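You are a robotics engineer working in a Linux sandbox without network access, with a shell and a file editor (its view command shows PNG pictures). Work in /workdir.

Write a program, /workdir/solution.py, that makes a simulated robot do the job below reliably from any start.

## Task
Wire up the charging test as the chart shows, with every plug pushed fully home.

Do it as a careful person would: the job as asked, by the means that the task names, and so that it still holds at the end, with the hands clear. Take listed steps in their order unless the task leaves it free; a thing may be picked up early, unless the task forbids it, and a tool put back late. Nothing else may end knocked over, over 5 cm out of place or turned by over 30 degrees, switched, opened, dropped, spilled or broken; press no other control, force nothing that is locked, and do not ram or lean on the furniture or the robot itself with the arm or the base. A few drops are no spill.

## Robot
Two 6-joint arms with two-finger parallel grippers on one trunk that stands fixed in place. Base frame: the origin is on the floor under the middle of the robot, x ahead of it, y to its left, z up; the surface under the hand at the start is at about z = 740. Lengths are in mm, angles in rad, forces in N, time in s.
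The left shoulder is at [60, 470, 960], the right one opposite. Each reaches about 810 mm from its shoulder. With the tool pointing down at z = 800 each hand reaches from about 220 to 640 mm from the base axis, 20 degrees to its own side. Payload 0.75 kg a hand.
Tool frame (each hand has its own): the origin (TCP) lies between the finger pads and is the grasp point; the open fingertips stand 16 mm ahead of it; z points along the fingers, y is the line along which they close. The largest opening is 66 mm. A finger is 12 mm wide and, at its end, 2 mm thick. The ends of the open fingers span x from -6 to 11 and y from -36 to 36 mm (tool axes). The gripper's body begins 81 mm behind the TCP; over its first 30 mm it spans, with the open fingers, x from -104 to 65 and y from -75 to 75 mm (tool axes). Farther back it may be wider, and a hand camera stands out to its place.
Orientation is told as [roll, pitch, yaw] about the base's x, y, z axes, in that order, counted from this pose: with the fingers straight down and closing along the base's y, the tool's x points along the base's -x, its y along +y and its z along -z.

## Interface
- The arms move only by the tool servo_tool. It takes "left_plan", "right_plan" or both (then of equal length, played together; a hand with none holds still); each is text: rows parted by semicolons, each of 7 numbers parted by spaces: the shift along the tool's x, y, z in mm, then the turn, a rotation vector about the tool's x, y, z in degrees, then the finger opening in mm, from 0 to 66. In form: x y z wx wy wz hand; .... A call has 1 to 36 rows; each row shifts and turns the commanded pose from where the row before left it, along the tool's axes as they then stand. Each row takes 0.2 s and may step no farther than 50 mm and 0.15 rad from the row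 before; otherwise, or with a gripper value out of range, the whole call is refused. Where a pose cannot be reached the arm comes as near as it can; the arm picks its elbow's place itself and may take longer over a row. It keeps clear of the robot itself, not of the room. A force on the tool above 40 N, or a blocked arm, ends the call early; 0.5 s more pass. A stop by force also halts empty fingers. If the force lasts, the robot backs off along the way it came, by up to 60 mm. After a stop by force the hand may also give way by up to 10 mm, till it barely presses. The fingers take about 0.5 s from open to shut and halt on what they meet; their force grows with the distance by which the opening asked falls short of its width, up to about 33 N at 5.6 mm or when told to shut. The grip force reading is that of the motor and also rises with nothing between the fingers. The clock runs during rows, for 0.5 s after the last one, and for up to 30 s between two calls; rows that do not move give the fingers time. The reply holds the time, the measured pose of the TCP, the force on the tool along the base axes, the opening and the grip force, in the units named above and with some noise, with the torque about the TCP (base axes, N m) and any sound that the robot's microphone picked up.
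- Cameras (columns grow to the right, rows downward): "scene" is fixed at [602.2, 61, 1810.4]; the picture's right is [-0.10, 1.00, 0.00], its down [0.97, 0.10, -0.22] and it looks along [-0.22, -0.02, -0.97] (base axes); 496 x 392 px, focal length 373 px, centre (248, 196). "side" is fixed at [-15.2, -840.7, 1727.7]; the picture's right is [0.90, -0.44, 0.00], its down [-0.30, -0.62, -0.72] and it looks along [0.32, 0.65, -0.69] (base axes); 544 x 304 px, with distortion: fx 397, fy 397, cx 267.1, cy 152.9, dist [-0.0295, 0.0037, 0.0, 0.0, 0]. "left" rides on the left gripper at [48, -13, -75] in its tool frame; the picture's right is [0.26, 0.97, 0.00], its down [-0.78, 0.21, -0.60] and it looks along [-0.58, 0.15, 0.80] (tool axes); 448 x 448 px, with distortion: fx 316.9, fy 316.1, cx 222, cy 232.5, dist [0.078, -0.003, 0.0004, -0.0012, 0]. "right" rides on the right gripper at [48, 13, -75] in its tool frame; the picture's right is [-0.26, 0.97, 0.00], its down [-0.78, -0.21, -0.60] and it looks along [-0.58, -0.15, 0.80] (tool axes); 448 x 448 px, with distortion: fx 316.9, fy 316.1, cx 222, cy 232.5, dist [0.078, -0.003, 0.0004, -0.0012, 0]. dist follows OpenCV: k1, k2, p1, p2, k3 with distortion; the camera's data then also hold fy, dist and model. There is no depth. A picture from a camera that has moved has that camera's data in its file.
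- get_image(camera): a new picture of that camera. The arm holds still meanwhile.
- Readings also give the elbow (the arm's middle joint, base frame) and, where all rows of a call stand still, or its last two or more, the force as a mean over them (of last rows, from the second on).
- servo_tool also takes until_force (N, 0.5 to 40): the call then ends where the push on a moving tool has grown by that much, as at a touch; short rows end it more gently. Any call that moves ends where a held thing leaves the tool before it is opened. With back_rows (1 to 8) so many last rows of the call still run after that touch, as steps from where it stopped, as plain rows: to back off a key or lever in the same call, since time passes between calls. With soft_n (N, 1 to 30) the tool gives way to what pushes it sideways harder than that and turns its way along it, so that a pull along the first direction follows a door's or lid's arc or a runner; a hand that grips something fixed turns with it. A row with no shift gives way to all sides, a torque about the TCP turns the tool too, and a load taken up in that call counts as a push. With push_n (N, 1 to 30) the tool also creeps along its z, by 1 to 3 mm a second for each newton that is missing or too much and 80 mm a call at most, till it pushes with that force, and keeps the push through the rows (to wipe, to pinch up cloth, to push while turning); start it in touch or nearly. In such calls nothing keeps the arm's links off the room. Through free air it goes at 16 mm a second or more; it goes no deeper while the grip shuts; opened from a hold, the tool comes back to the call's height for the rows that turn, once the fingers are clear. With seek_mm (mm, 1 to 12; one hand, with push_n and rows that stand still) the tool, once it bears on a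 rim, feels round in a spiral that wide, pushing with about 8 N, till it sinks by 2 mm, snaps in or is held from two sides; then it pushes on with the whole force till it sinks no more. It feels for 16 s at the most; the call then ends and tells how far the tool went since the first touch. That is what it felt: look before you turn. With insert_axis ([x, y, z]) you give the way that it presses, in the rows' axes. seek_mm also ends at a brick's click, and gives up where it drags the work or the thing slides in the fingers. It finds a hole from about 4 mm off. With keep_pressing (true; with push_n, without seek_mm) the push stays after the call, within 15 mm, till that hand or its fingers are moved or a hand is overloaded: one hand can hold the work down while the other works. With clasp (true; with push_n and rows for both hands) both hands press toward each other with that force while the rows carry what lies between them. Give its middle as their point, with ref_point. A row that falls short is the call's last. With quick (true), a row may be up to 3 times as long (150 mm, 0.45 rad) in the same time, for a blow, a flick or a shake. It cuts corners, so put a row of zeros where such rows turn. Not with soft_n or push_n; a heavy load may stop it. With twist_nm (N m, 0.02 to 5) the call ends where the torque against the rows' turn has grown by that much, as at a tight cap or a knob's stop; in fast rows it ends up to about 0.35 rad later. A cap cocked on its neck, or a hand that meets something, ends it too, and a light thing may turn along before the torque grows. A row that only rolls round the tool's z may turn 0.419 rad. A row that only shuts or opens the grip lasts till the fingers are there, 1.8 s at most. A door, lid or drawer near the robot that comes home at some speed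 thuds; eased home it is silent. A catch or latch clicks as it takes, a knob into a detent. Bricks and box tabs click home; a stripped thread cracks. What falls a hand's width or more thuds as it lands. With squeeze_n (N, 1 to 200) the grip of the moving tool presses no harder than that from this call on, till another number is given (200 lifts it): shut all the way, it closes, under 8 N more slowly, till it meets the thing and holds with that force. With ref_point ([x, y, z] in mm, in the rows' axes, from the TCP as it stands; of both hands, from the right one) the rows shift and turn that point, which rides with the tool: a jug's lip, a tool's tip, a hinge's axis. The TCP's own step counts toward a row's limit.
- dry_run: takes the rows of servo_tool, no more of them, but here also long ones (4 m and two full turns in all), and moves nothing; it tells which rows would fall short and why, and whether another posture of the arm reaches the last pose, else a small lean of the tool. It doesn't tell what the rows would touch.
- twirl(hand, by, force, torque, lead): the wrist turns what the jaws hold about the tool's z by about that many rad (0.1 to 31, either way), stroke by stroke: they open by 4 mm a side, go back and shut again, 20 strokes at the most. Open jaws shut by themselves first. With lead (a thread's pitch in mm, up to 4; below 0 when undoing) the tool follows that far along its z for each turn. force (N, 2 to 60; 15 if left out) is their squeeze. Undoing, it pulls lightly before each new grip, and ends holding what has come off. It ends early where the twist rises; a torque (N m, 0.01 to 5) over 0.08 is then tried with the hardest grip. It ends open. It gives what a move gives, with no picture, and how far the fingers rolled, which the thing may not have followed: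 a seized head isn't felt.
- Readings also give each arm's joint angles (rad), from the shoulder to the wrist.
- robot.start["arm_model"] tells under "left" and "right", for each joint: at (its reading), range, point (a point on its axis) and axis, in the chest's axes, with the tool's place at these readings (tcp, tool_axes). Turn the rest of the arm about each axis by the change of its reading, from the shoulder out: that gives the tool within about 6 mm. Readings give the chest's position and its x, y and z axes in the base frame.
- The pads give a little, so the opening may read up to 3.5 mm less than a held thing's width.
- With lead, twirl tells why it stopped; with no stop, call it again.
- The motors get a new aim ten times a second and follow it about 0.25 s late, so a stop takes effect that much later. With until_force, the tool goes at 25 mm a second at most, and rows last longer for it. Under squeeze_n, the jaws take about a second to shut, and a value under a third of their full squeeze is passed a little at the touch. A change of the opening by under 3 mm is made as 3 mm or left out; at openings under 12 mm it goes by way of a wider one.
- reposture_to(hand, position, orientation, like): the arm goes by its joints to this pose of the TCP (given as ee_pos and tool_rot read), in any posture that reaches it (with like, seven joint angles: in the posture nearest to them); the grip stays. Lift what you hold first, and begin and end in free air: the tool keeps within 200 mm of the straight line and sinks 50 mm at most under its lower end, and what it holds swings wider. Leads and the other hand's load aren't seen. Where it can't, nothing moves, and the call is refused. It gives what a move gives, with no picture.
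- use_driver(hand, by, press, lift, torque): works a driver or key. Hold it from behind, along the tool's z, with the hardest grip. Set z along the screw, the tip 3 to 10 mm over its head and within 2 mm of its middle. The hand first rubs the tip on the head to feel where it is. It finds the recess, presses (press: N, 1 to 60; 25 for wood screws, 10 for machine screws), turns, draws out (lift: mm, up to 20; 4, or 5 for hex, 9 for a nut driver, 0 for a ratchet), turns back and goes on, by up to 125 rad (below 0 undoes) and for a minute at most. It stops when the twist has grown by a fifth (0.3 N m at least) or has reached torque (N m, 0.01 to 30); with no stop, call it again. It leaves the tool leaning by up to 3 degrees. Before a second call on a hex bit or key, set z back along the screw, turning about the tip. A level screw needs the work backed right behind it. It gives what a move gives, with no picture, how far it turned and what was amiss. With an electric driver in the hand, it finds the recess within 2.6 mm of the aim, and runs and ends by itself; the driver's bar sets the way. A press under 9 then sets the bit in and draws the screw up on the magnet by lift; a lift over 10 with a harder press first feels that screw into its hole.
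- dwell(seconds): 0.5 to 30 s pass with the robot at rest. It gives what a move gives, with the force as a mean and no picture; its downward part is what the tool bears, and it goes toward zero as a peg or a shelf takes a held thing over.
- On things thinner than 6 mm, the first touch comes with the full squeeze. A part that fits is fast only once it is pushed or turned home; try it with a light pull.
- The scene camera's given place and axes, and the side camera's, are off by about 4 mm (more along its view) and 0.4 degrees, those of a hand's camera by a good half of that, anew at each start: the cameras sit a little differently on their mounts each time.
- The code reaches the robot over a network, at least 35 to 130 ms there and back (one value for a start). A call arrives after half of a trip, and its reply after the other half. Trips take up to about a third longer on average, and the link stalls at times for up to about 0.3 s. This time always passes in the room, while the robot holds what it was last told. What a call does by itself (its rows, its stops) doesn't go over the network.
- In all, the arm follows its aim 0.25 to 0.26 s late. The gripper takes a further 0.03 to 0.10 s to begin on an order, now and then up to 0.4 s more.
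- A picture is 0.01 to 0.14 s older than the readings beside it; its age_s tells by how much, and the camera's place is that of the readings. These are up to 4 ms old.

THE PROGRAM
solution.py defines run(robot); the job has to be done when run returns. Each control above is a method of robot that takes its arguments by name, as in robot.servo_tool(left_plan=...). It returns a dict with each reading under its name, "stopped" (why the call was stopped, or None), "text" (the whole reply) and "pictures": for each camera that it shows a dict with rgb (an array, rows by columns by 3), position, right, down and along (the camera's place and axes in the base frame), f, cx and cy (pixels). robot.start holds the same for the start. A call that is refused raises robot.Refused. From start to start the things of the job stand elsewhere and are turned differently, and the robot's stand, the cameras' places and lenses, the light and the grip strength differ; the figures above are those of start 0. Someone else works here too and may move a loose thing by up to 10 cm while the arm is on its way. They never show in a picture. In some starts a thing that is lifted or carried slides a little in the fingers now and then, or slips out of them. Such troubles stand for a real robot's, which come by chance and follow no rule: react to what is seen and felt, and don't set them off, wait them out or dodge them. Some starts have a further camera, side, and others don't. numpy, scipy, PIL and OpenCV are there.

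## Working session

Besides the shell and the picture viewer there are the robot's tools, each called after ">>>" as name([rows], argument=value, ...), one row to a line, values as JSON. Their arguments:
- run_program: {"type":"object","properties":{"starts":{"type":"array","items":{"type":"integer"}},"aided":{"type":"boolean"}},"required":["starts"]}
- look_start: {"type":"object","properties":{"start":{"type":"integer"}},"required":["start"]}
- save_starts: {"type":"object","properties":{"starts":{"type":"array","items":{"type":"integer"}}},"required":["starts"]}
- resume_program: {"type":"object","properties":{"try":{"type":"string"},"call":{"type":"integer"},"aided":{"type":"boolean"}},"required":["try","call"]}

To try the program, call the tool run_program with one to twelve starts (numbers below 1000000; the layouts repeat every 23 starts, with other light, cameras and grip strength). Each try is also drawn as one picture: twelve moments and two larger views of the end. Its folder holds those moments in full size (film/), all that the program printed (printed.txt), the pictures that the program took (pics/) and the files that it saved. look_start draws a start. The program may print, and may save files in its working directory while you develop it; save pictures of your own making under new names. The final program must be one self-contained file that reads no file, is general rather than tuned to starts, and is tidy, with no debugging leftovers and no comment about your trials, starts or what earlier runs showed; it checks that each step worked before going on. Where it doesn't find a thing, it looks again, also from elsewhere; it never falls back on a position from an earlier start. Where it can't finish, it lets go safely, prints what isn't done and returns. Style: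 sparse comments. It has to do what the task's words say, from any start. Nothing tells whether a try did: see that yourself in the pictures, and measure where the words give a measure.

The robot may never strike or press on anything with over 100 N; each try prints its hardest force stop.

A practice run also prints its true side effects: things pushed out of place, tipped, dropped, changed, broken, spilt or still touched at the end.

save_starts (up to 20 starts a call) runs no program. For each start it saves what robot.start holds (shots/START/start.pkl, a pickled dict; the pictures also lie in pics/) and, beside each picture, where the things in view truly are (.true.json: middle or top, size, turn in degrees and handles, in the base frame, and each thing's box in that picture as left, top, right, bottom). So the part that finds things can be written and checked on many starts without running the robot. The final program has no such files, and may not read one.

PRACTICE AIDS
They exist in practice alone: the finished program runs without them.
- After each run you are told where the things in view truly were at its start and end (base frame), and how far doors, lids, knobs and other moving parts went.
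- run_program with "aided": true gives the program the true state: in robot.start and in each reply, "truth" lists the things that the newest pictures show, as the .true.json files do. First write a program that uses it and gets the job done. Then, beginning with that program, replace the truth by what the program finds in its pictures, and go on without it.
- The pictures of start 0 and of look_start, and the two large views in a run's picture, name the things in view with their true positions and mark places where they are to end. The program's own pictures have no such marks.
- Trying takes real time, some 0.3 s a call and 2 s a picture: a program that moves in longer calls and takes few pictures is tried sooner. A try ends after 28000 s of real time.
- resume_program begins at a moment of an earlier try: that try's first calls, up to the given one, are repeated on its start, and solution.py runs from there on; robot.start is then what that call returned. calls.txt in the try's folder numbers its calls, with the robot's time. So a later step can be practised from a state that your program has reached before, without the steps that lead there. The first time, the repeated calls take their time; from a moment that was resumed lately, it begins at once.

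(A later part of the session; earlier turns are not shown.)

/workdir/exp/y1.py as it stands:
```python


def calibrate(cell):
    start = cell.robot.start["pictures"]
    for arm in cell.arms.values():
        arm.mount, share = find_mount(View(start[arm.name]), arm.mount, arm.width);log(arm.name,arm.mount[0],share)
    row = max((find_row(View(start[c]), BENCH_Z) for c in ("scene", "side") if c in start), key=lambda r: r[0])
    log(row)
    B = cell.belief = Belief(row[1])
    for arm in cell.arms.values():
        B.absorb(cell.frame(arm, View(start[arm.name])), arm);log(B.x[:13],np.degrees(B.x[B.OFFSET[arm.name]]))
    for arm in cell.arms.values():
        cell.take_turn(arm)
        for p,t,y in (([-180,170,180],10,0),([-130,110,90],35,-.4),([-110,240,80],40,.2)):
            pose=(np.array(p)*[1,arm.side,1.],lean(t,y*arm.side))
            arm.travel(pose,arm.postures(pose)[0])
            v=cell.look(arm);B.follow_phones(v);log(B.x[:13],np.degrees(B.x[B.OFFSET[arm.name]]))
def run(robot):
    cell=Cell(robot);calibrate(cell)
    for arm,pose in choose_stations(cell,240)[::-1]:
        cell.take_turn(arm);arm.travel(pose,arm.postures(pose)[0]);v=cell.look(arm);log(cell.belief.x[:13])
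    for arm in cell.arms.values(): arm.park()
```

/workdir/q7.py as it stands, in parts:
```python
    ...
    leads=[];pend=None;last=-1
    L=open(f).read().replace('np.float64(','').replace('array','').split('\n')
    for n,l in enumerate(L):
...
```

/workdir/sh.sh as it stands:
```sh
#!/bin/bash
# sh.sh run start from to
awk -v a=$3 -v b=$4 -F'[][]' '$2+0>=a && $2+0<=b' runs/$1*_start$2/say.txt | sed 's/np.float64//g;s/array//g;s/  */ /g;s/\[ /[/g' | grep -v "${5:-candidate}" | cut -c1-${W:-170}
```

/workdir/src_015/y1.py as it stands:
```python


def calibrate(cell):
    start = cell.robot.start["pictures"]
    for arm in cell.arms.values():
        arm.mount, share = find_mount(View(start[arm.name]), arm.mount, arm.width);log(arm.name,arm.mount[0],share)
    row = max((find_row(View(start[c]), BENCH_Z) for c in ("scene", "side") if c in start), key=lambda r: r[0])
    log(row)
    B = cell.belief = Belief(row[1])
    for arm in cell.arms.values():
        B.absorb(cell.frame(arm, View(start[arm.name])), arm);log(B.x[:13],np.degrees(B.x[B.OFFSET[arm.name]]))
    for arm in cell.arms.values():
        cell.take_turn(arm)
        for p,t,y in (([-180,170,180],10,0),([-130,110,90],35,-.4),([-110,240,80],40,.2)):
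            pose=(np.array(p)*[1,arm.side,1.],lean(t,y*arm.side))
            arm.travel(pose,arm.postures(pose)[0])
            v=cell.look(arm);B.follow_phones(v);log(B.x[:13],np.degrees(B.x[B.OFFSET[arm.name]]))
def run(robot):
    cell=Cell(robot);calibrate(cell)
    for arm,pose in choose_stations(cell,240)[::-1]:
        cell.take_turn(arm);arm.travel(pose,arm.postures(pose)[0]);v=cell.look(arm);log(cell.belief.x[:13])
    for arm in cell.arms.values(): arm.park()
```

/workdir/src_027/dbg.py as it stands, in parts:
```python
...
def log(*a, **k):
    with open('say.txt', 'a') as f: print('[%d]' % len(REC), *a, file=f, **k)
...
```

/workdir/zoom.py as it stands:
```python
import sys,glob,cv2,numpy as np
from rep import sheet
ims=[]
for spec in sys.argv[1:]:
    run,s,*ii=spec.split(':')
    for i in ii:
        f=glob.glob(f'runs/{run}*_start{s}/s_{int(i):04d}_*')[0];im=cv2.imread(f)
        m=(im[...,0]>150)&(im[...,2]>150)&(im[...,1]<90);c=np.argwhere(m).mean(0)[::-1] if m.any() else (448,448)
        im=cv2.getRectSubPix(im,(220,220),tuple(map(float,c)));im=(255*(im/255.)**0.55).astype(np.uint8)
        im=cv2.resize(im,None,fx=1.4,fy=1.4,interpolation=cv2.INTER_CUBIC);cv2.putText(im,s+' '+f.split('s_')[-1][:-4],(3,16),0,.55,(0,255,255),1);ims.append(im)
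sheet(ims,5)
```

```bash
cd /workdir && cat src/y1.py; grep -h -i "tilt\|inserted\|pull" runs/02[0-6]*/say.txt | cut -c1-200 | awk 'NR%4==0' | head -40
```

```text
def sight(job, arm, plug, tag):
    g = Grasp(plug, 24)
    arm.opening = 40
    arm.travel(backed(g.tool(), 50))
    view = job.cell.look(arm)
    seen = identify(view, plug.kind, plug.pose[0], heading(plug.pose[1]), 6, 35)
    log(tag, 'upright', seen.upright(), '%.2f' % seen.score, seen.pose[0], round(math.degrees(heading(seen.pose[1]))))
    snap(view, 'after', [plug_outline(view, plug.kind, seen.pose)[0]])
    return seen


def run(robot):
    job = restore(robot, '018_start3', 921)
    cell = job.cell
    plug = Plug('narrow', (np.array([-156.3, -0.4, 6.4]), turn(math.radians(-60)) @ rod(EX * math.pi / 2)))
    arm = cell.arms['left']
    cell.take_turn(arm)
    plug = sight(job, arm, plug, 'start')
    for sign, wait in ((1, 1), (1, 60), (-1, 1), (-1, 90)):
        opts = []
        for tilt, flip, yaw in itertools.product((0, 10, 24, 40), (0, 1), (-0.6, 0, 0.6)):
            g = Grasp(plug, tilt, flip)
            spot = np.array([-170, 10, 6.5]), turn(yaw)
            high = at_height(spot, 130)[0], spot[1] @ rod(EX * 1.5 * sign)
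            low = at_height(spot, 8)[0], spot[1] @ rod(EX * 0.6 * sign)
            for hand in cell.arms.values():
                if g.fits(hand) and g.fits(hand, low) and g.fits(hand, high):
                    route = [backed(g.tool(), 40), g.tool()] + [chain(p, g.pose) for p in (at_height(plug.level(), 60), high, at_height(low, 62), low)]
                    for q in hand.postures(raised(route[0])):
                        opts.append((min(0.25, hand.ease(route, q)) - 0.03 * abs(yaw), tilt, flip, yaw, hand, q, g, high, low))
        e, tilt, flip, yaw, hand, q, g, high, low = max(opts, key=lambda o: o[0])
        log('best', sign, wait, e, tilt, flip, yaw, hand.name)
        if e < 0.05: continue
        way = Way(hand, g, plug.level(), low)
        way.posture = q
        hold = job.pick(way)
        hold.move(high, step=20, rest=1)
        snap(cell.look(hand), 'hand')
        for i in range(wait // 30): cell.call('dwell', seconds=30)
        hold.move(at_height(low, 62), shifted(low, EZ * 8), step=25)
        hold.move(shifted(low, EZ * 1.5), step=3)
        hold.release()
        snap(cell.look(hand), 'hand')
        cell.take_turn(arm)
        plug.pose = low[0], turn(yaw)
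        plug = sight(job, arm, plug, 'result')
        if plug.upright() or plug.score < 0.5: break
[64] RESULT -190 -60 hang [ -51.    -13.15 -285.  ] ('yaw', -168, 'tilt', 8) lies [-185.    -52.15    4.  ] ('yaw', -74, 'tilt', 90)
[84] RESULT -100 -150 hang [ -70.     47.85 -278.  ] ('yaw', 177, 'tilt', 5) lies [ -95.   -133.15    4.  ] ('yaw', -37, 'tilt', 90)
[104] RESULT -190 160 hang [ -43.    -17.15 -283.  ] ('yaw', 170, 'tilt', 12) lies [-180.    160.85    4.  ] ('yaw', -180, 'tilt', 90)
[53] RESULT -190 -200 hang [ -38.    -13.15 -284.  ] ('yaw', -169, 'tilt', 9) lies [-154.   -135.15    3.  ] ('yaw', -55, 'tilt', 89)
[73] RESULT -140 -200 hang [ -69.     44.85 -281.  ] ('yaw', 176, 'tilt', 6) lies [-128.   -167.15    3.  ] ('yaw', -59, 'tilt', 90)
[93] RESULT -100 -200 hang [ -68.     44.85 -280.  ] ('yaw', 175, 'tilt', 6) lies [ -97.   -164.15    3.  ] ('yaw', -46, 'tilt', 90)
[113] RESULT -190 100 hang [ -25.      9.85 -281.  ] ('yaw', -179, 'tilt', 9) lies [-186.     90.85    3.  ] ('yaw', -137, 'tilt', 90)
[133] RESULT -140 -150 hang [ -35.     59.85 -276.  ] ('yaw', 140, 'tilt', 6) lies [-117.   -111.15    5.  ] ('yaw', -122, 'tilt', 90)
[94] RESULT -190 100 30 -0.4 hang [ -30.36    0.29 -312.  ] ('yaw', -153, 'tilt', 6) lies [-183.    -88.15    6.  ] ('yaw', -67, 'tilt', 90)
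[114] RESULT -190 40 0 0 hang [ -31.     -7.15 -293.  ] ('yaw', -178, 'tilt', 10) lies [-168.    -29.15    6.  ] ('yaw', -80, 'tilt', 90)
[134] RESULT -150 30 0 0 hang [ -59.     10.85 -293.  ] ('yaw', 172, 'tilt', 5) lies [-140.     -3.15    7.  ] ('yaw', -87, 'tilt', 87)
[195] inserted 0
[68] RESULT -190 100 30 -0.4 hang [ -35.54   -6.02 -310.  ] ('yaw', 154, 'tilt', 5) lies [-188.     82.89    4.  ] ('yaw', 69, 'tilt', 90)
[88] RESULT -190 40 0 0 hang [ -45.      9.89 -289.  ] ('yaw', 175, 'tilt', 9) lies [-183.     29.89    4.  ] ('yaw', 72, 'tilt', 90)
[108] RESULT -150 30 0 0 hang [ -74.     -7.11 -284.  ] ('yaw', -177, 'tilt', 5) lies [-159.      5.89    4.  ] ('yaw', 65, 'tilt', 90)
[54] RESULT -190 100 0 0 hang [ -46.    -21.15 -284.  ] ('yaw', -165, 'tilt', 10) lies [-186.    -99.15    3.  ] ('yaw', -62, 'tilt', 90)
[74] RESULT -130 120 30 0 hang [ -57.      3.85 -307.  ] ('yaw', -176, 'tilt', 3) lies [-139.   -101.15    3.  ] ('yaw', -42, 'tilt', 90)
[94] RESULT -230 100 0 0 hang [ -51.     22.85 -287.  ] ('yaw', 172, 'tilt', 3) lies [-221.    -72.15    3.  ] ('yaw', -90, 'tilt', 90)
[114] RESULT -190 -20 0 0 hang [ -44.    -11.15 -284.  ] ('yaw', 174, 'tilt', 9) lies [-179.     26.85    4.  ] ('yaw', -107, 'tilt', 86)
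[143] pull 15 [-10.19  14.59  -5.59] [ 4.5  1.9 -0.3] 1 15.8
```

```bash
cd /workdir && ls runs/027_start10/pics | sed -n '1,5p;150,200p' | tr '\n' ' '; python3 - <<'E'
import pickle,cv2,numpy as np
L=pickle.load(open('runs/027_start10/log.pkl','rb'))
ims=[]
for i in (164,371,434,502,537,544,553,577):
    r=L[i]; 
    for k,p in r['pictures'].items():
        im=np.array(p['rgb'])[::-1,::-1,::-1]
        im=im[90:330,100:340]
        im=cv2.resize(im,None,fx=1.65,fy=1.65,interpolation=cv2.INTER_CUBIC); im=(255*(im/255.)**0.7).astype(np.uint8)
        cv2.putText(im,str(i),(3,16),0,.6,(0,255,255),1); ims.append(im)
cv2.imwrite('v/a.jpg',np.vstack([np.hstack(ims[:4]),np.hstack(ims[4:8])]))
E
```

```text
000_left.json 000_left.png 000_right.json 000_right.png 000_scene.json 279_right.png 283_right.json 283_right.png 288_right.json 288_right.png 290_right.json 290_right.png 295_right.json 295_right.png 297_right.json 297_right.png 309_right.json 309_right.png 313_right.json 313_right.png 315_right.json 315_right.png 317_right.json 317_right.png 319_right.json 319_right.png 322_right.json 322_right.png 325_left.json 325_left.png 327_left.json 327_left.png 329_left.json 329_left.png 332_left.json 332_left.png 338_left.json 338_left.png 340_left.json 340_left.png 346_left.json 346_left.png 348_left.json 348_left.png 358_left.json 358_left.png 367_left.json 367_left.png 376_left.json 376_left.png 382_left.json 382_left.png 389_left.json 389_left.png 391_left.json 391_left.png 
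```

View /workdir/v/a.jpg

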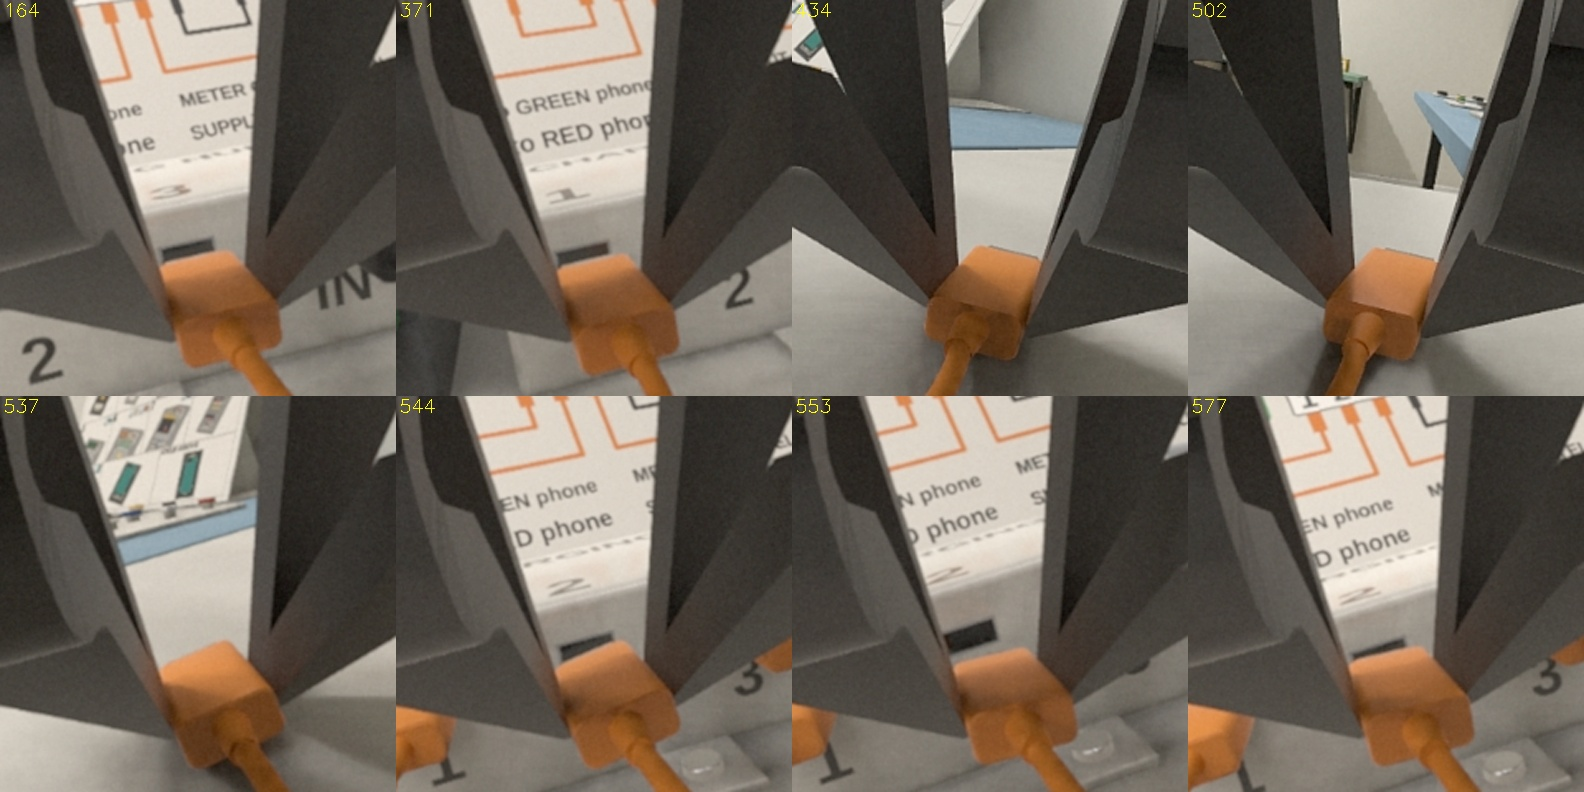

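```bash
cd /workdir && for r in 019_start3 020_start3 021_start3 022_start3 023_start11 025_start3; do echo "=== $r"; grep -v "candidate\|absorb\|gap" runs/$r/say.txt | sed 's/np.float64//g;s/array//g;s/  */ /g' | cut -c1-130 | head -22; done
```

```text
=== 019_start3
[0] ROLL 0.6 (10, 0, -2.0, 7.0, 0)
[0] pick right narrow [-182.7 -88.3 6.4] -25 (10, 0, -2.0, 7.0, 0) mess 0.0 cost 5.6 out [0. 0. 0.] [ 1.1 0.44 1.6 2.93 -1.11 -1.5
[3] above 0.90 False [ 0.31 0.15 0.46 1.49 -0.89 -0.41]
[7] at miss 1.9 share 0.87 [-0.07 0.5 0.52 0.18 -0.13 0.32] [ 1.64 0.34 0.82 -0.04 -0.09 -0.09] [-3.3 -4.9 1.8]
[8] width 7.1 8.0
[17] result upright False 0.89 [-181.19 -83.51 6.88] -26
[17] ROLL -0.6 (24, 0, -2.0, 7.0, 0)
[17] pick right narrow [-181.19 -83.51 6.88] -26 (24, 0, -2.0, 7.0, 0) mess 0.0 cost 4.1 out [0. 0. 0.] [ 1.23 0.48 1.58 -0.47 1.1
[21] above 0.88 False [ 0.2 -0.11 -0.02 4.09 -1.98 1.38]
[29] at miss 1.6 share 0.98 [ 0.03 0.36 0.57 0.21 -0.11 -0.15] [-0.1 -1.45 -0.38 -0.43 0.26 -0.05] [-0.2 -0.9 2.5]
[30] width 7.4 8.0
[39] result upright True 0.88 [-177.13 -87.85 5.46] -19
=== 020_start3
[3] start upright False 0.90 [-182.32 -88.27 6.83] -25
[3] ease 0.03525071677048012 True True
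[12] width 1.2
[21] result upright True 0.03 [-178.49 -84.27 8.34] -20
=== 021_start3
[3] start upright False 0.90 [-182.19 -88.34 6.81] -25
[3] best 0.06441383254911881 0 right
[4] ease 0.0643031689817353 True True
[12] width 1.2
[21] result upright True 0.23 [-209.64 -96.27 2.98] -21
[21] Traceback (most recent call last):
 File "solution.py", line 1978, in run
 try: _run(robot)
 ~~~~^^^^^^^
 File "solution.py", line 1920, in run
 e, tilt, arm, q = max(opts, key=lambda o: o[0])
 ~~~^^^^^^^^^^^^^^^^^^^^^^^^^^
ValueError: max() iterable argument is empty

=== 022_start3
[3] start upright False 0.87 [-157.11 -3.1 6.55] -56
[3] best 0.185 0 0 -0.5 left
[12] width 1.6
[22] result upright True 0.71 [-158.53 -3. 3.56] -96
=== 023_start11
[0] mounts [0.9861111111111112, 0.9583333333333334] row 0.9305890798568726 [496. -44. 740. 0.]
[10] calibrated left 3 [491.88 -47.28 739.79 0. -0.14 -0.14 0. -0.12 -0.07 0. 0.36 -0.18 -0. ] [ 0.2 -0.17 0.26 -0.94 -1.52 1.56]
[20] calibrated right 3 [489.46 -48.73 739.8 -0. -0.14 -0.16 0. -0.12 -0.08 0. 0.03 -0.08 0. ] [-0.72 0.03 0.1 1.58 -0.49 -1.59]
[20] stations 1650 [('right', ([-100, -320, 240])), ('left', ([-220, 120, 240])), ('right', ([-280, -320, 240])), ('right', ([-280
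[37] lead (([ -72., -132.]), -15, 0.95) (([ -99., -233.]), -15, 0.95) cost 6 margin 69
[37] lead (([-90., 231.]), 35, 0.84) (([-29., 147.]), 34, 0.97) cost 16 margin 25
[37] lead (([-129., -279.]), -23, 0.95) (([-169., -375.]), -23, 0.84) cost 11 margin 64
[37] lead (([-167., 51.]), 34, 0.95) (([-107., -34.]), 34, 0.85) cost 16 margin 54
[37] lead (([-93., 176.]), 6, 0.83) (([-80., 73.]), 5, 0.98) cost 15 margin 25
[37] pick right wide [-129.33 -279.06 4.16] -23 (40, 0, -2, 7, 0) mess 0.0 cost 0.0 out [0. 0. 0.] [ 0.96 0.01 2.43 2.09 -0.81 -0.
[41] above 1.00 True [ 1.66 -0.79 -0.52 -1.59 0.67 -0.92]
[46] at miss 0.8 share 0.84 [-0.59 0.4 0.41 0.1 -0.01 0.27] [ 0.32 0.08 0.64 0.11 -0.19 -0.11] [-2.5 -1.8 4.8]
[47] width 15.9 17.0
[48] hand 1.00 [-0.38 -0.24 0.23 0.24 -0.17 -0.4 ] w 15.9
[49] ease [(0.3832879563814629), (-1.1903233376850935), (-1.1903233376850935)]
[49] ease [(0.3832879563814629), (0.27233058451854086), (0.27233058451854086)]
[59] hand 0.95 [ 0.06 -0.01 0.02 0.03 0.75 0.27] w 15.9
[61] hand 1.00 [ 0.05 -0.03 0.04 0.07 -0. 0.1 ] w 15.9
[63] lined [-3.45 0.24 -0.1 ]
[64] touch 2.0 [ 0.79 1.09 -0.24] [-4.3 -1.8 1.5]
[64] tap aim [0. 0. 0.]
[65] press 10 [ 2.76 -0.36 -0.25] [-9.3 -0.6 -3.1]
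=== 025_start3
[3] start upright False 0.86 [-156.96 -2.77 6.56] -55
[3] best 1 1 0.25 24 1 0 right
[3] pick right narrow [-156.96 -2.77 6.56] -55 (24, 1, -2.0, 7.0, 0) mess 0.0 cost 2.3 out [0. 0. 0.] [ 0.87 0.63 1.31 -2.71 -1.13
[7] above 0.83 False [0.61 0.09 0.29 0.36 0.45 0.45]
[11] at miss 0.7 share 0.91 [ 0.44 -0.83 0.9 -0.66 1.12 -0.28] [ 0.27 -0.58 0.05 -0.09 -0.16 -0.18] [1.4 1.1 1.4]
[12] width 7.1 8.0
[25] result upright True 0.74 [-164.65 8.01 4.44] -1
```

```bash
cd /workdir && cat > taps.py <<'E'
import re,glob,sys,numpy as np
np.set_printoptions(precision=1,suppress=True,linewidth=200,sign=' ')
A=lambda s:np.array(s.split(),float)
def taps(pats):
    out=[]
    for pat in pats:
      for f in sorted(glob.glob(f'runs/{pat}*/say.txt')):
        cur=None
        for l in open(f):
            if '=====' in l: sock=l.split('===== ')[1].split('[')[0].strip();n=0
            m=re.match(r'\[(\d+)\] pick (\w+) (\w+) .*?\((-?\d+),',l)
            if m: arm,kind,tilt=m[2],m[3],int(m[4])
            m=re.match(r'\[(\d+)\]\s+lined \[(.*?)\]',l)
            if m: cur=dict(run=f.split('/')[1],i=int(m[1]),sock=sock,arm=arm,kind=kind,tilt=tilt,n=n,lined=A(m[2]),touch=[],press=[],hit=0,aim=np.zeros(3));out.append(cur);n+=1
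            m=re.match(r'\[(\d+)\]\s+touch (\S+) \[(.*?)\]',l)
            if m and cur: cur['touch'].append(A(m[3]))
            m=re.match(r'\[(\d+)\]\s+tap aim \[(.*?)\]',l)
            if m and cur: cur['aim']=A(m[2])
            m=re.match(r'\[(\d+)\]\s+press (\d+) \[(.*?)\]',l)
            if m and cur: cur['press'].append(A(m[3]))
            if 'snap' in l and cur: cur['hit']=1
            if 'gap' in l: cur=None
    return out
if __name__=='__main__':
    T=taps(sys.argv[1:])
    for j,t in enumerate(T):
        if t['n'] or not t['hit']:
            if t['press']: print(t['run'][1:3],t['run'][9:].ljust(2),t['i'],t['sock'][:9].ljust(9),t['arm'][0],t['tilt'],t['n'],'HIT ' if t['hit'] else 'miss','lin',t['lined']+t['aim'],'tch',t['touch'][0]+t['aim'],len(t['touch']),'end',t['press'][-1],np.array([p[0] for p in t['press']]))
    for k in ('round','wide','narrow'):
        for arm in ('left','right'):
            H=[t for t in T if t['kind']==k and t['n']==0 and t['arm']==arm]
            if H:
                L=np.array([t['press'][-2 if len(t['press'])>1 else -1] for t in H if t['hit'] and t['press']])
                print(k,arm,len(H),'first hit %.2f'%np.mean([t['hit'] for t in H]),'inside',L.mean(0),L.std(0))
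E
python3 taps.py 027
```

```text
27 0  453 HUB 2     l 40 0 miss lin [-3.3 -0.4 -0.3] tch [-0.5 -3.1 -1.3] 1 end [-0.2 -4.5 -2.2] [-0.3 -0.2 -0.2]
27 0  462 HUB 2     l 40 1 HIT  lin [-3.1 -0.9  3. ] tch [-0.3 -0.9  0.3] 1 end [ 8.5 -0.4  0.1] [ 3.4  4.4  8.5]
27 10 167 HUB 3     r 40 0 miss lin [-3.7  0.2 -0. ] tch [ 1.4 -0.1 -0.3] 2 end [ 3.5  1.9 -2.2] [ 3.2  3.3  3.5]
27 10 175 HUB 3     r 40 1 miss lin [-0.9  0.1  0. ] tch [ 3.   1.5 -1.7] 1 end [ 3.4  1.9 -2.2] [ 3.   3.2  3.4]
27 10 182 HUB 3     r 40 2 HIT  lin [-1.2 -0.1 -1. ] tch [ 3.1  1.1 -1.3] 1 end [12.1 -1.1 -1. ] [  5.6   7.7  12.1]
27 10 311 GREEN pho l 40 0 miss lin [-3.1  0.5 -0.1] tch [ 1.4 -1.4  0.3] 2 end [ 2.7 -5.9 -0.4] [ 2.4  2.6  2.7]
27 10 321 GREEN pho l 40 1 miss lin [-1.7 -1.2  0.9] tch [ 2.1 -3.1 -0.2] 1 end [ 2.5 -5.2 -0.8] [ 2.6  2.7  2.5]
27 10 330 GREEN pho l 40 2 HIT  lin [-2.4 -0.6 -0.3] tch [ 2.3 -1.5 -1.5] 1 end [ 3.3 -2.5 -1.2] [ 2.6  2.8  3.3]
27 10 374 HUB 1     r 40 0 miss lin [-3.6  1.   0. ] tch [ 1.9  1.4 -0.3] 2 end [ 2.9  2.6 -1.9] [ 2.6  2.7  2.9]
27 10 383 HUB 1     r 40 1 miss lin [-1.   0.  -0.8] tch [ 2.   1.4 -0.9] 1 end [ 2.5  1.6 -1.1] [ 2.4  2.4  2.5]
27 10 390 HUB 1     r 40 2 miss lin [-1.3  0.4 -1.2] tch [ 2.1  2.3 -1.6] 1 end [ 2.9  2.  -1.7] [ 2.5  2.7  2.9]
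27 10 399 HUB 1     r 40 3 HIT  lin [-1.   0.4  1.4] tch [ 2.4  0.9  1.1] 1 end [11.3 -0.9 -0.3] [  4.8   6.7   7.8  11.3]
27 10 545 HUB 2     r 40 0 miss lin [-3.3  0.7 -0.1] tch [ 0.4  1.9 -0.2] 1 end [ 4.7  0.6  0.6] [ 0.6  0.9  5.   5.3  4.7]
27 10 556 HUB 2     r 40 1 miss lin [-0.8  1.  -0.2] tch [ 2.5  1.6 -0.4] 1 end [ 5.2  0.1 -0.5] [ 4.6  5.   5.2]
27 10 563 HUB 2     r 40 2 miss lin [ 0.5 -0.3 -2. ] tch [ 2.9  1.4 -1.2] 1 end [ 5.3  0.1 -1. ] [ 4.8  5.2  5.3]
27 10 571 HUB 2     r 40 3 miss lin [ 0.4  0.2  0.3] tch [ 2.8  1.2 -0.7] 1 end [ 5.2 -0.2 -0.6] [ 4.8  5.1  5.2]
27 10 578 HUB 2     r 40 4 miss lin [ 0.6  0.8 -0.8] tch [ 2.3  1.7 -0.7] 1 end [ 5.4 -0.2 -0.7] [ 5.   5.3  5.4]
27 10 585 HUB 2     r 40 5 miss lin [ 0.6 -1.9 -1.1] tch [ 2.6  1.  -0.6] 1 end [ 5.2 -0.2 -0.6] [ 4.5  4.8  5.2]
27 10 592 HUB 2     r 40 6 miss lin [ 0.7 -0.3 -3.2] tch [ 2.   1.6 -3.7] 1 end [ 2.6  1.5 -4.5] [ 2.1  2.3  2.6]
27 10 601 HUB 2     r 40 7 miss lin [ 0.3  0.   1.6] tch [ 2.8  1.   0.9] 1 end [ 5.2 -0.4 -0.2] [ 4.5  5.   5.2]
27 11 303 HUB 1     l 40 0 miss lin [-3.   0.5  0. ] tch [ 0.3 -2.  -0.2] 1 end [ 0.5 -3.9 -1.4] [ 0.3  0.4  0.5]
27 11 310 HUB 1     l 40 1 miss lin [-4.9 -0.4  0.7] tch [ 0.3 -1.6 -0.2] 1 end [ 0.7 -3.5 -1. ] [ 0.5  0.6  0.7]
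27 11 318 HUB 1     l 40 2 miss lin [-3.7 -0.6 -0.7] tch [ 0.5 -1.4 -1.9] 2 end [ 1.1 -1.6 -1.7] [ 0.8  1.   1.1]
27 11 327 HUB 1     l 40 3 HIT  lin [-3.8  0.6  0.9] tch [ 0.3 -0.6  0.5] 1 end [ 9.4 -0.2  0.7] [ 3.6  5.1  9.4]
27 11 478 RED phone l 40 0 miss lin [-3.8 -0.4  0.4] tch [ 0.4 -1.8  0.4] 1 end [ 1.1 -3.  -0.4] [ 0.8  1.   1.1]
27 11 487 RED phone l 40 1 HIT  lin [-3.7  0.8 -0.2] tch [ 0.8 -1.6  0.2] 1 end [ 7.5 -0.4  1.1] [ 1.6  3.7  7.5]
27 19 163 HUB 3     r 40 0 miss lin [-3.1  0.6  0.8] tch [ 1.8  0.6  0.1] 2 end [ 2.7  1.7 -1.8] [ 2.4  2.6  2.7]
27 19 173 HUB 3     r 40 1 HIT  lin [-1.1 -0.4  1.4] tch [ 2.3 -0.2 -0.5] 1 end [11.  -1.4 -0.3] [  4.7   6.    7.4  11. ]
27 19 443 HUB 2     r 40 0 miss lin [-5.2  0.6 -2. ] tch [ 1.   2.2  1.6] 1 end [ 1.4  1.9  1.4] [ 1.1  1.2  1.4]
27 19 452 HUB 2     r 40 1 miss lin [-3.7 -0.2 -0.2] tch [ 1.2  0.1  0.7] 1 end [ 3.  -1.3  0.5] [ 2.7  2.9  3. ]
27 19 461 HUB 2     r 40 2 miss lin [-0.4 -0.8  0.1] tch [ 1.3  1.7  0.5] 1 end [ 3.3 -0.1  0.4] [ 3.   3.2  3.3]
27 19 470 HUB 2     r 40 3 miss lin [-0.6  0.7  1.8] tch [ 1.2  2.2  0.7] 1 end [ 1.7  1.8  0.3] [ 1.4  1.5  1.7]
27 19 478 HUB 2     r 40 4 miss lin [-2.6  1.5 -0.4] tch [ 1.4  2.1  0.9] 1 end [ 1.7  1.7  0.8] [ 1.6  1.7  1.7]
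27 19 485 HUB 2     r 40 5 miss lin [-3.8 -1.6  0.3] tch [ 1.5  0.5  0.6] 1 end [ 3.9 -0.5  0.5] [ 3.4  3.8  3.9]
27 19 492 HUB 2     r 40 6 miss lin [-1.6 -0.4 -2. ] tch [ 1.5  1.4 -3.4] 1 end [ 1.8  1.4 -3.8] [ 1.7  1.8  1.8]
27 19 499 HUB 2     r 40 7 HIT  lin [-1.1 -0.1  1.2] tch [ 1.3  1.   0.9] 1 end [10.2 -1.   2.3] [  4.    5.    6.1  10.2]
27 3  213 HUB 3     l 40 0 miss lin [-3.   0.6 -0.1] tch [-0.2 -2.3  0.3] 1 end [ 0.1 -3.8 -0.1] [-0.1  0.1  0.1]
27 3  222 HUB 3     l 40 1 HIT  lin [-3.7 -0.5  1.2] tch [-0.2 -1.   0.5] 1 end [ 8.8  0.2  0.6] [ 3.1  4.5  8.8]
27 3  450 RED phone l 24 0 miss lin [-1.9  0.1  1.4] tch [ 1.4  0.8 -2.8] 2 end [ 2.1  0.3 -3.2] [ 1.8  1.7  2.1]
27 3  460 RED phone l 24 1 miss lin [-2.4  0.2 -0.5] tch [ 1.   1.2 -2.9] 1 end [ 1.4  1.  -5.2] [ 1.   1.3  1.4]
27 3  467 RED phone l 24 2 HIT  lin [-3.5  0.  -0.6] tch [ 1.2 -1.1 -0.7] 1 end [ 7.4  0.2  1.3] [ 1.8  3.9  7.4]
27 8  181 YELLOW ph r 40 0 miss lin [-3.2 -0.5 -0.1] tch [ 1.2  1.9 -1.3] 2 end [ 1.4  3.8 -2.7] [ 1.4  1.4  1.4]
27 8  191 YELLOW ph r 40 1 miss lin [-4.2 -0.8 -0.6] tch [ 0.5  1.   0.5] 1 end [ 1.5  1.9 -0.2] [ 1.3  1.5  1.5]
27 8  199 YELLOW ph r 40 2 miss lin [-3.8 -0.2 -1. ] tch [ 1.   2.1 -1.8] 1 end [ 1.4  2.5 -2.8] [ 1.3  1.3  1.4]
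27 8  206 YELLOW ph r 40 3 HIT  lin [-4.2  0.1  1.5] tch [ 1.   0.8  0.6] 1 end [ 8.1 -1.   2.5] [ 2.1  4.1  8.1]
27 8  334 GREEN pho l 40 0 miss lin [-2.5  0.2  0.8] tch [ 2.1 -2.1 -0.2] 2 end [ 3.5 -3.2 -1.7] [ 3.2  3.5  3.5]
27 8  344 GREEN pho l 40 1 miss lin [-2.8 -0.1 -1. ] tch [ 3.2 -2.2 -1.3] 1 end [ 3.5 -2.8 -2.6] [ 3.4  3.5  3.5]
27 8  353 GREEN pho l 40 2 HIT  lin [-1.7  0.1 -1.8] tch [ 2.9 -1.5 -0.7] 1 end [ 9.   0.1  0.8] [ 5.3  9. ]
round left 1 first hit 1.00 inside [ 6.5 -1.1 -0.8] [ 0.  0.  0.]
round right 11 first hit 1.00 inside [ 7.4 -0.3 -0.6] [ 0.7  0.3  0.3]
wide left 11 first hit 0.73 inside [ 5.3 -0.3 -0.3] [ 1.   0.6  0.5]
wide right 13 first hit 0.62 inside [ 6.7 -0.5 -0.8] [ 1.4  0.3  0.3]
narrow left 12 first hit 0.67 inside [ 4.8 -0.5  0.2] [ 1.   0.5  0.7]
narrow right 12 first hit 0.92 inside [ 4.8 -0.2 -0.3] [ 1.   0.4  0.6]
```

```bash
cd /workdir && W=150 ./sh.sh 027 19 390 510 "candidate\|absorb\|press\|lined\|touch\|tap" | grep -v "gap [^H]" | head -60; python3 zoom.py 027:19:$(ls runs/027_start19 | grep "^s_04[2-9].*\(above\|at\|hand\)" | sed 's/s_0//;s/_.*//' | head -10 | tr '\n' ':' | sed 's/:$//')
```

```text
[394] lead (([-193., 295.]), 80, 0.83) ('RED phone', 0, 1.0) cost -39 margin 114
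[394] option direct None
[394] STAGE HUB 2 [-200. 240. 4.27] 0.6 cost 8.8 None [([-193.09, 295.08, 150. ]), ([-200., 240., 150.])]
[394] pick left wide [-193.09 295.08 4.27] 80 (40, 0, -2, 7, 0) mess 0.0 cost 0.0 out [0. 0. 0.] [1.02 0.67 1.35 -0.37 1.68 2.45]
[396] above 0.88 True [-0.17 1.73 0.12 0.25 1.85 -0.07]
[400] at miss 1.6 share 0.93 [0.11 -0.75 0.32 -0.3 -0.21 -0.85] [-1.03 1.06 -0.35 0.48 0.17 0.15] [-3.2 5.7 5.6]
[401] width 16.0 17.0
[402] hand 1.00 [-0.15 0.26 0.3 0.07 0.15 1.09] w 16.0
[424] gap HUB 1 0.95 0.82 out 0.6 skew 1 [-0.34 0.1 ]
[424] gap HUB 3 0.79 0.86 out 0.9 skew 4 [-0.55 0.01]
[424] gap HUB IN 1.00 0.83 out 0.3 skew 2 [-0.02 0.06]
[424] lead (([-197., 246.]), 55, 0.95) ('RED phone', 0, 1.0) cost -56 margin 131
[424] option direct 1.0
[424] ===== HUB 2 [-21. 40. 36.] 0.0 cost 1.0 None [([-197.01, 246.02, 150. ]), ([-52. , 40. , 101.56])]
[424] pick right wide [-197.01 246.02 4.24] 55 (40, 0, -2, 7, 0) mess 0.0 cost 1.0 out [0. 0. 0.] [1.21 0.71 1.27 2.8 -0.51 -2.66]
[427] above 0.85 True [0.72 0.42 0.21 -0.75 -0.99 -0.79]
[431] at miss 0.4 share 0.72 [-0.22 -1.47 1.12 -0.2 -0.42 0.58] [-0.25 -0.01 0.32 -0.11 0.12 -0.14] [-2.7 -6.9 4.1]
[432] width 17.3 17.0
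[433] hand 0.52 [-0.11 -0.11 -0.3 -0.58 -0.99 0.15] w 17.3
[433] wide 0.43 [-0.63 -1.02 -0.18 -1.7 -0.01 0.16]
[438] hand 0.50 [-0.01 -0.17 0.04 -0.21 -0.06 0.06] w 17.3
[438] wide 0.50 [-0.47 -0.09 0.27 -0.77 0.34 0.24]
[440] hand 0.52 [-0.04 0.01 -0.1 -0.07 0. 0.1 ] w 17.3
[440] wide 0.62 [0.2 0.06 -0.09 -1.13 -0.12 0.27]
[449] hand 0.50 [0.04 0.02 0.09 -0.07 -0.25 0.03] w 17.3
[449] wide 0.58 [0.15 0.08 0.11 -1.35 -0.06 -0.13]
[458] hand 0.50 [0.01 0.02 0.03 -0.07 0.18 -0.02] w 17.0
[458] wide 0.54 [0.1 0.01 0.01 -1.32 0.52 -0.14]
[467] hand 0.54 [-0.02 -0.02 0.03 -0.09 -0.67 -0.04] w 17.0
[467] wide 0.64 [-0.08 0.02 0.03 -1.46 -0.1 -0.43]
[476] hand 0.54 [0.04 0.01 0.02 -0.08 0.5 0.15] w 17.0
[476] wide 0.67 [0.75 0.01 -0.21 -2.14 0.76 0.13]
[484] hand 0.50 [0.02 0.02 0.04 -0.09 -0.27 -0. ] w 17.0
[484] wide 0.71 [0.14 0.02 0. -2.18 0.43 -0.32]
[491] hand 0.71 [0.02 0.13 0.04 -0.11 0.22 -0.16] w 17.0
[498] hand 0.67 [-0.04 -0.02 -0.03 -0.14 -0.04 0.02] w 16.7
[498] wide 1.00 [-0.82 0.13 0.45 -4.32 1.85 -0.04]
[504] REPLY None ['heard: snap']
[508] gap HUB 2 1.00 0.88 out -1.5 skew 2 [0.17 0.58]
[508] SEATED HUB 2
```

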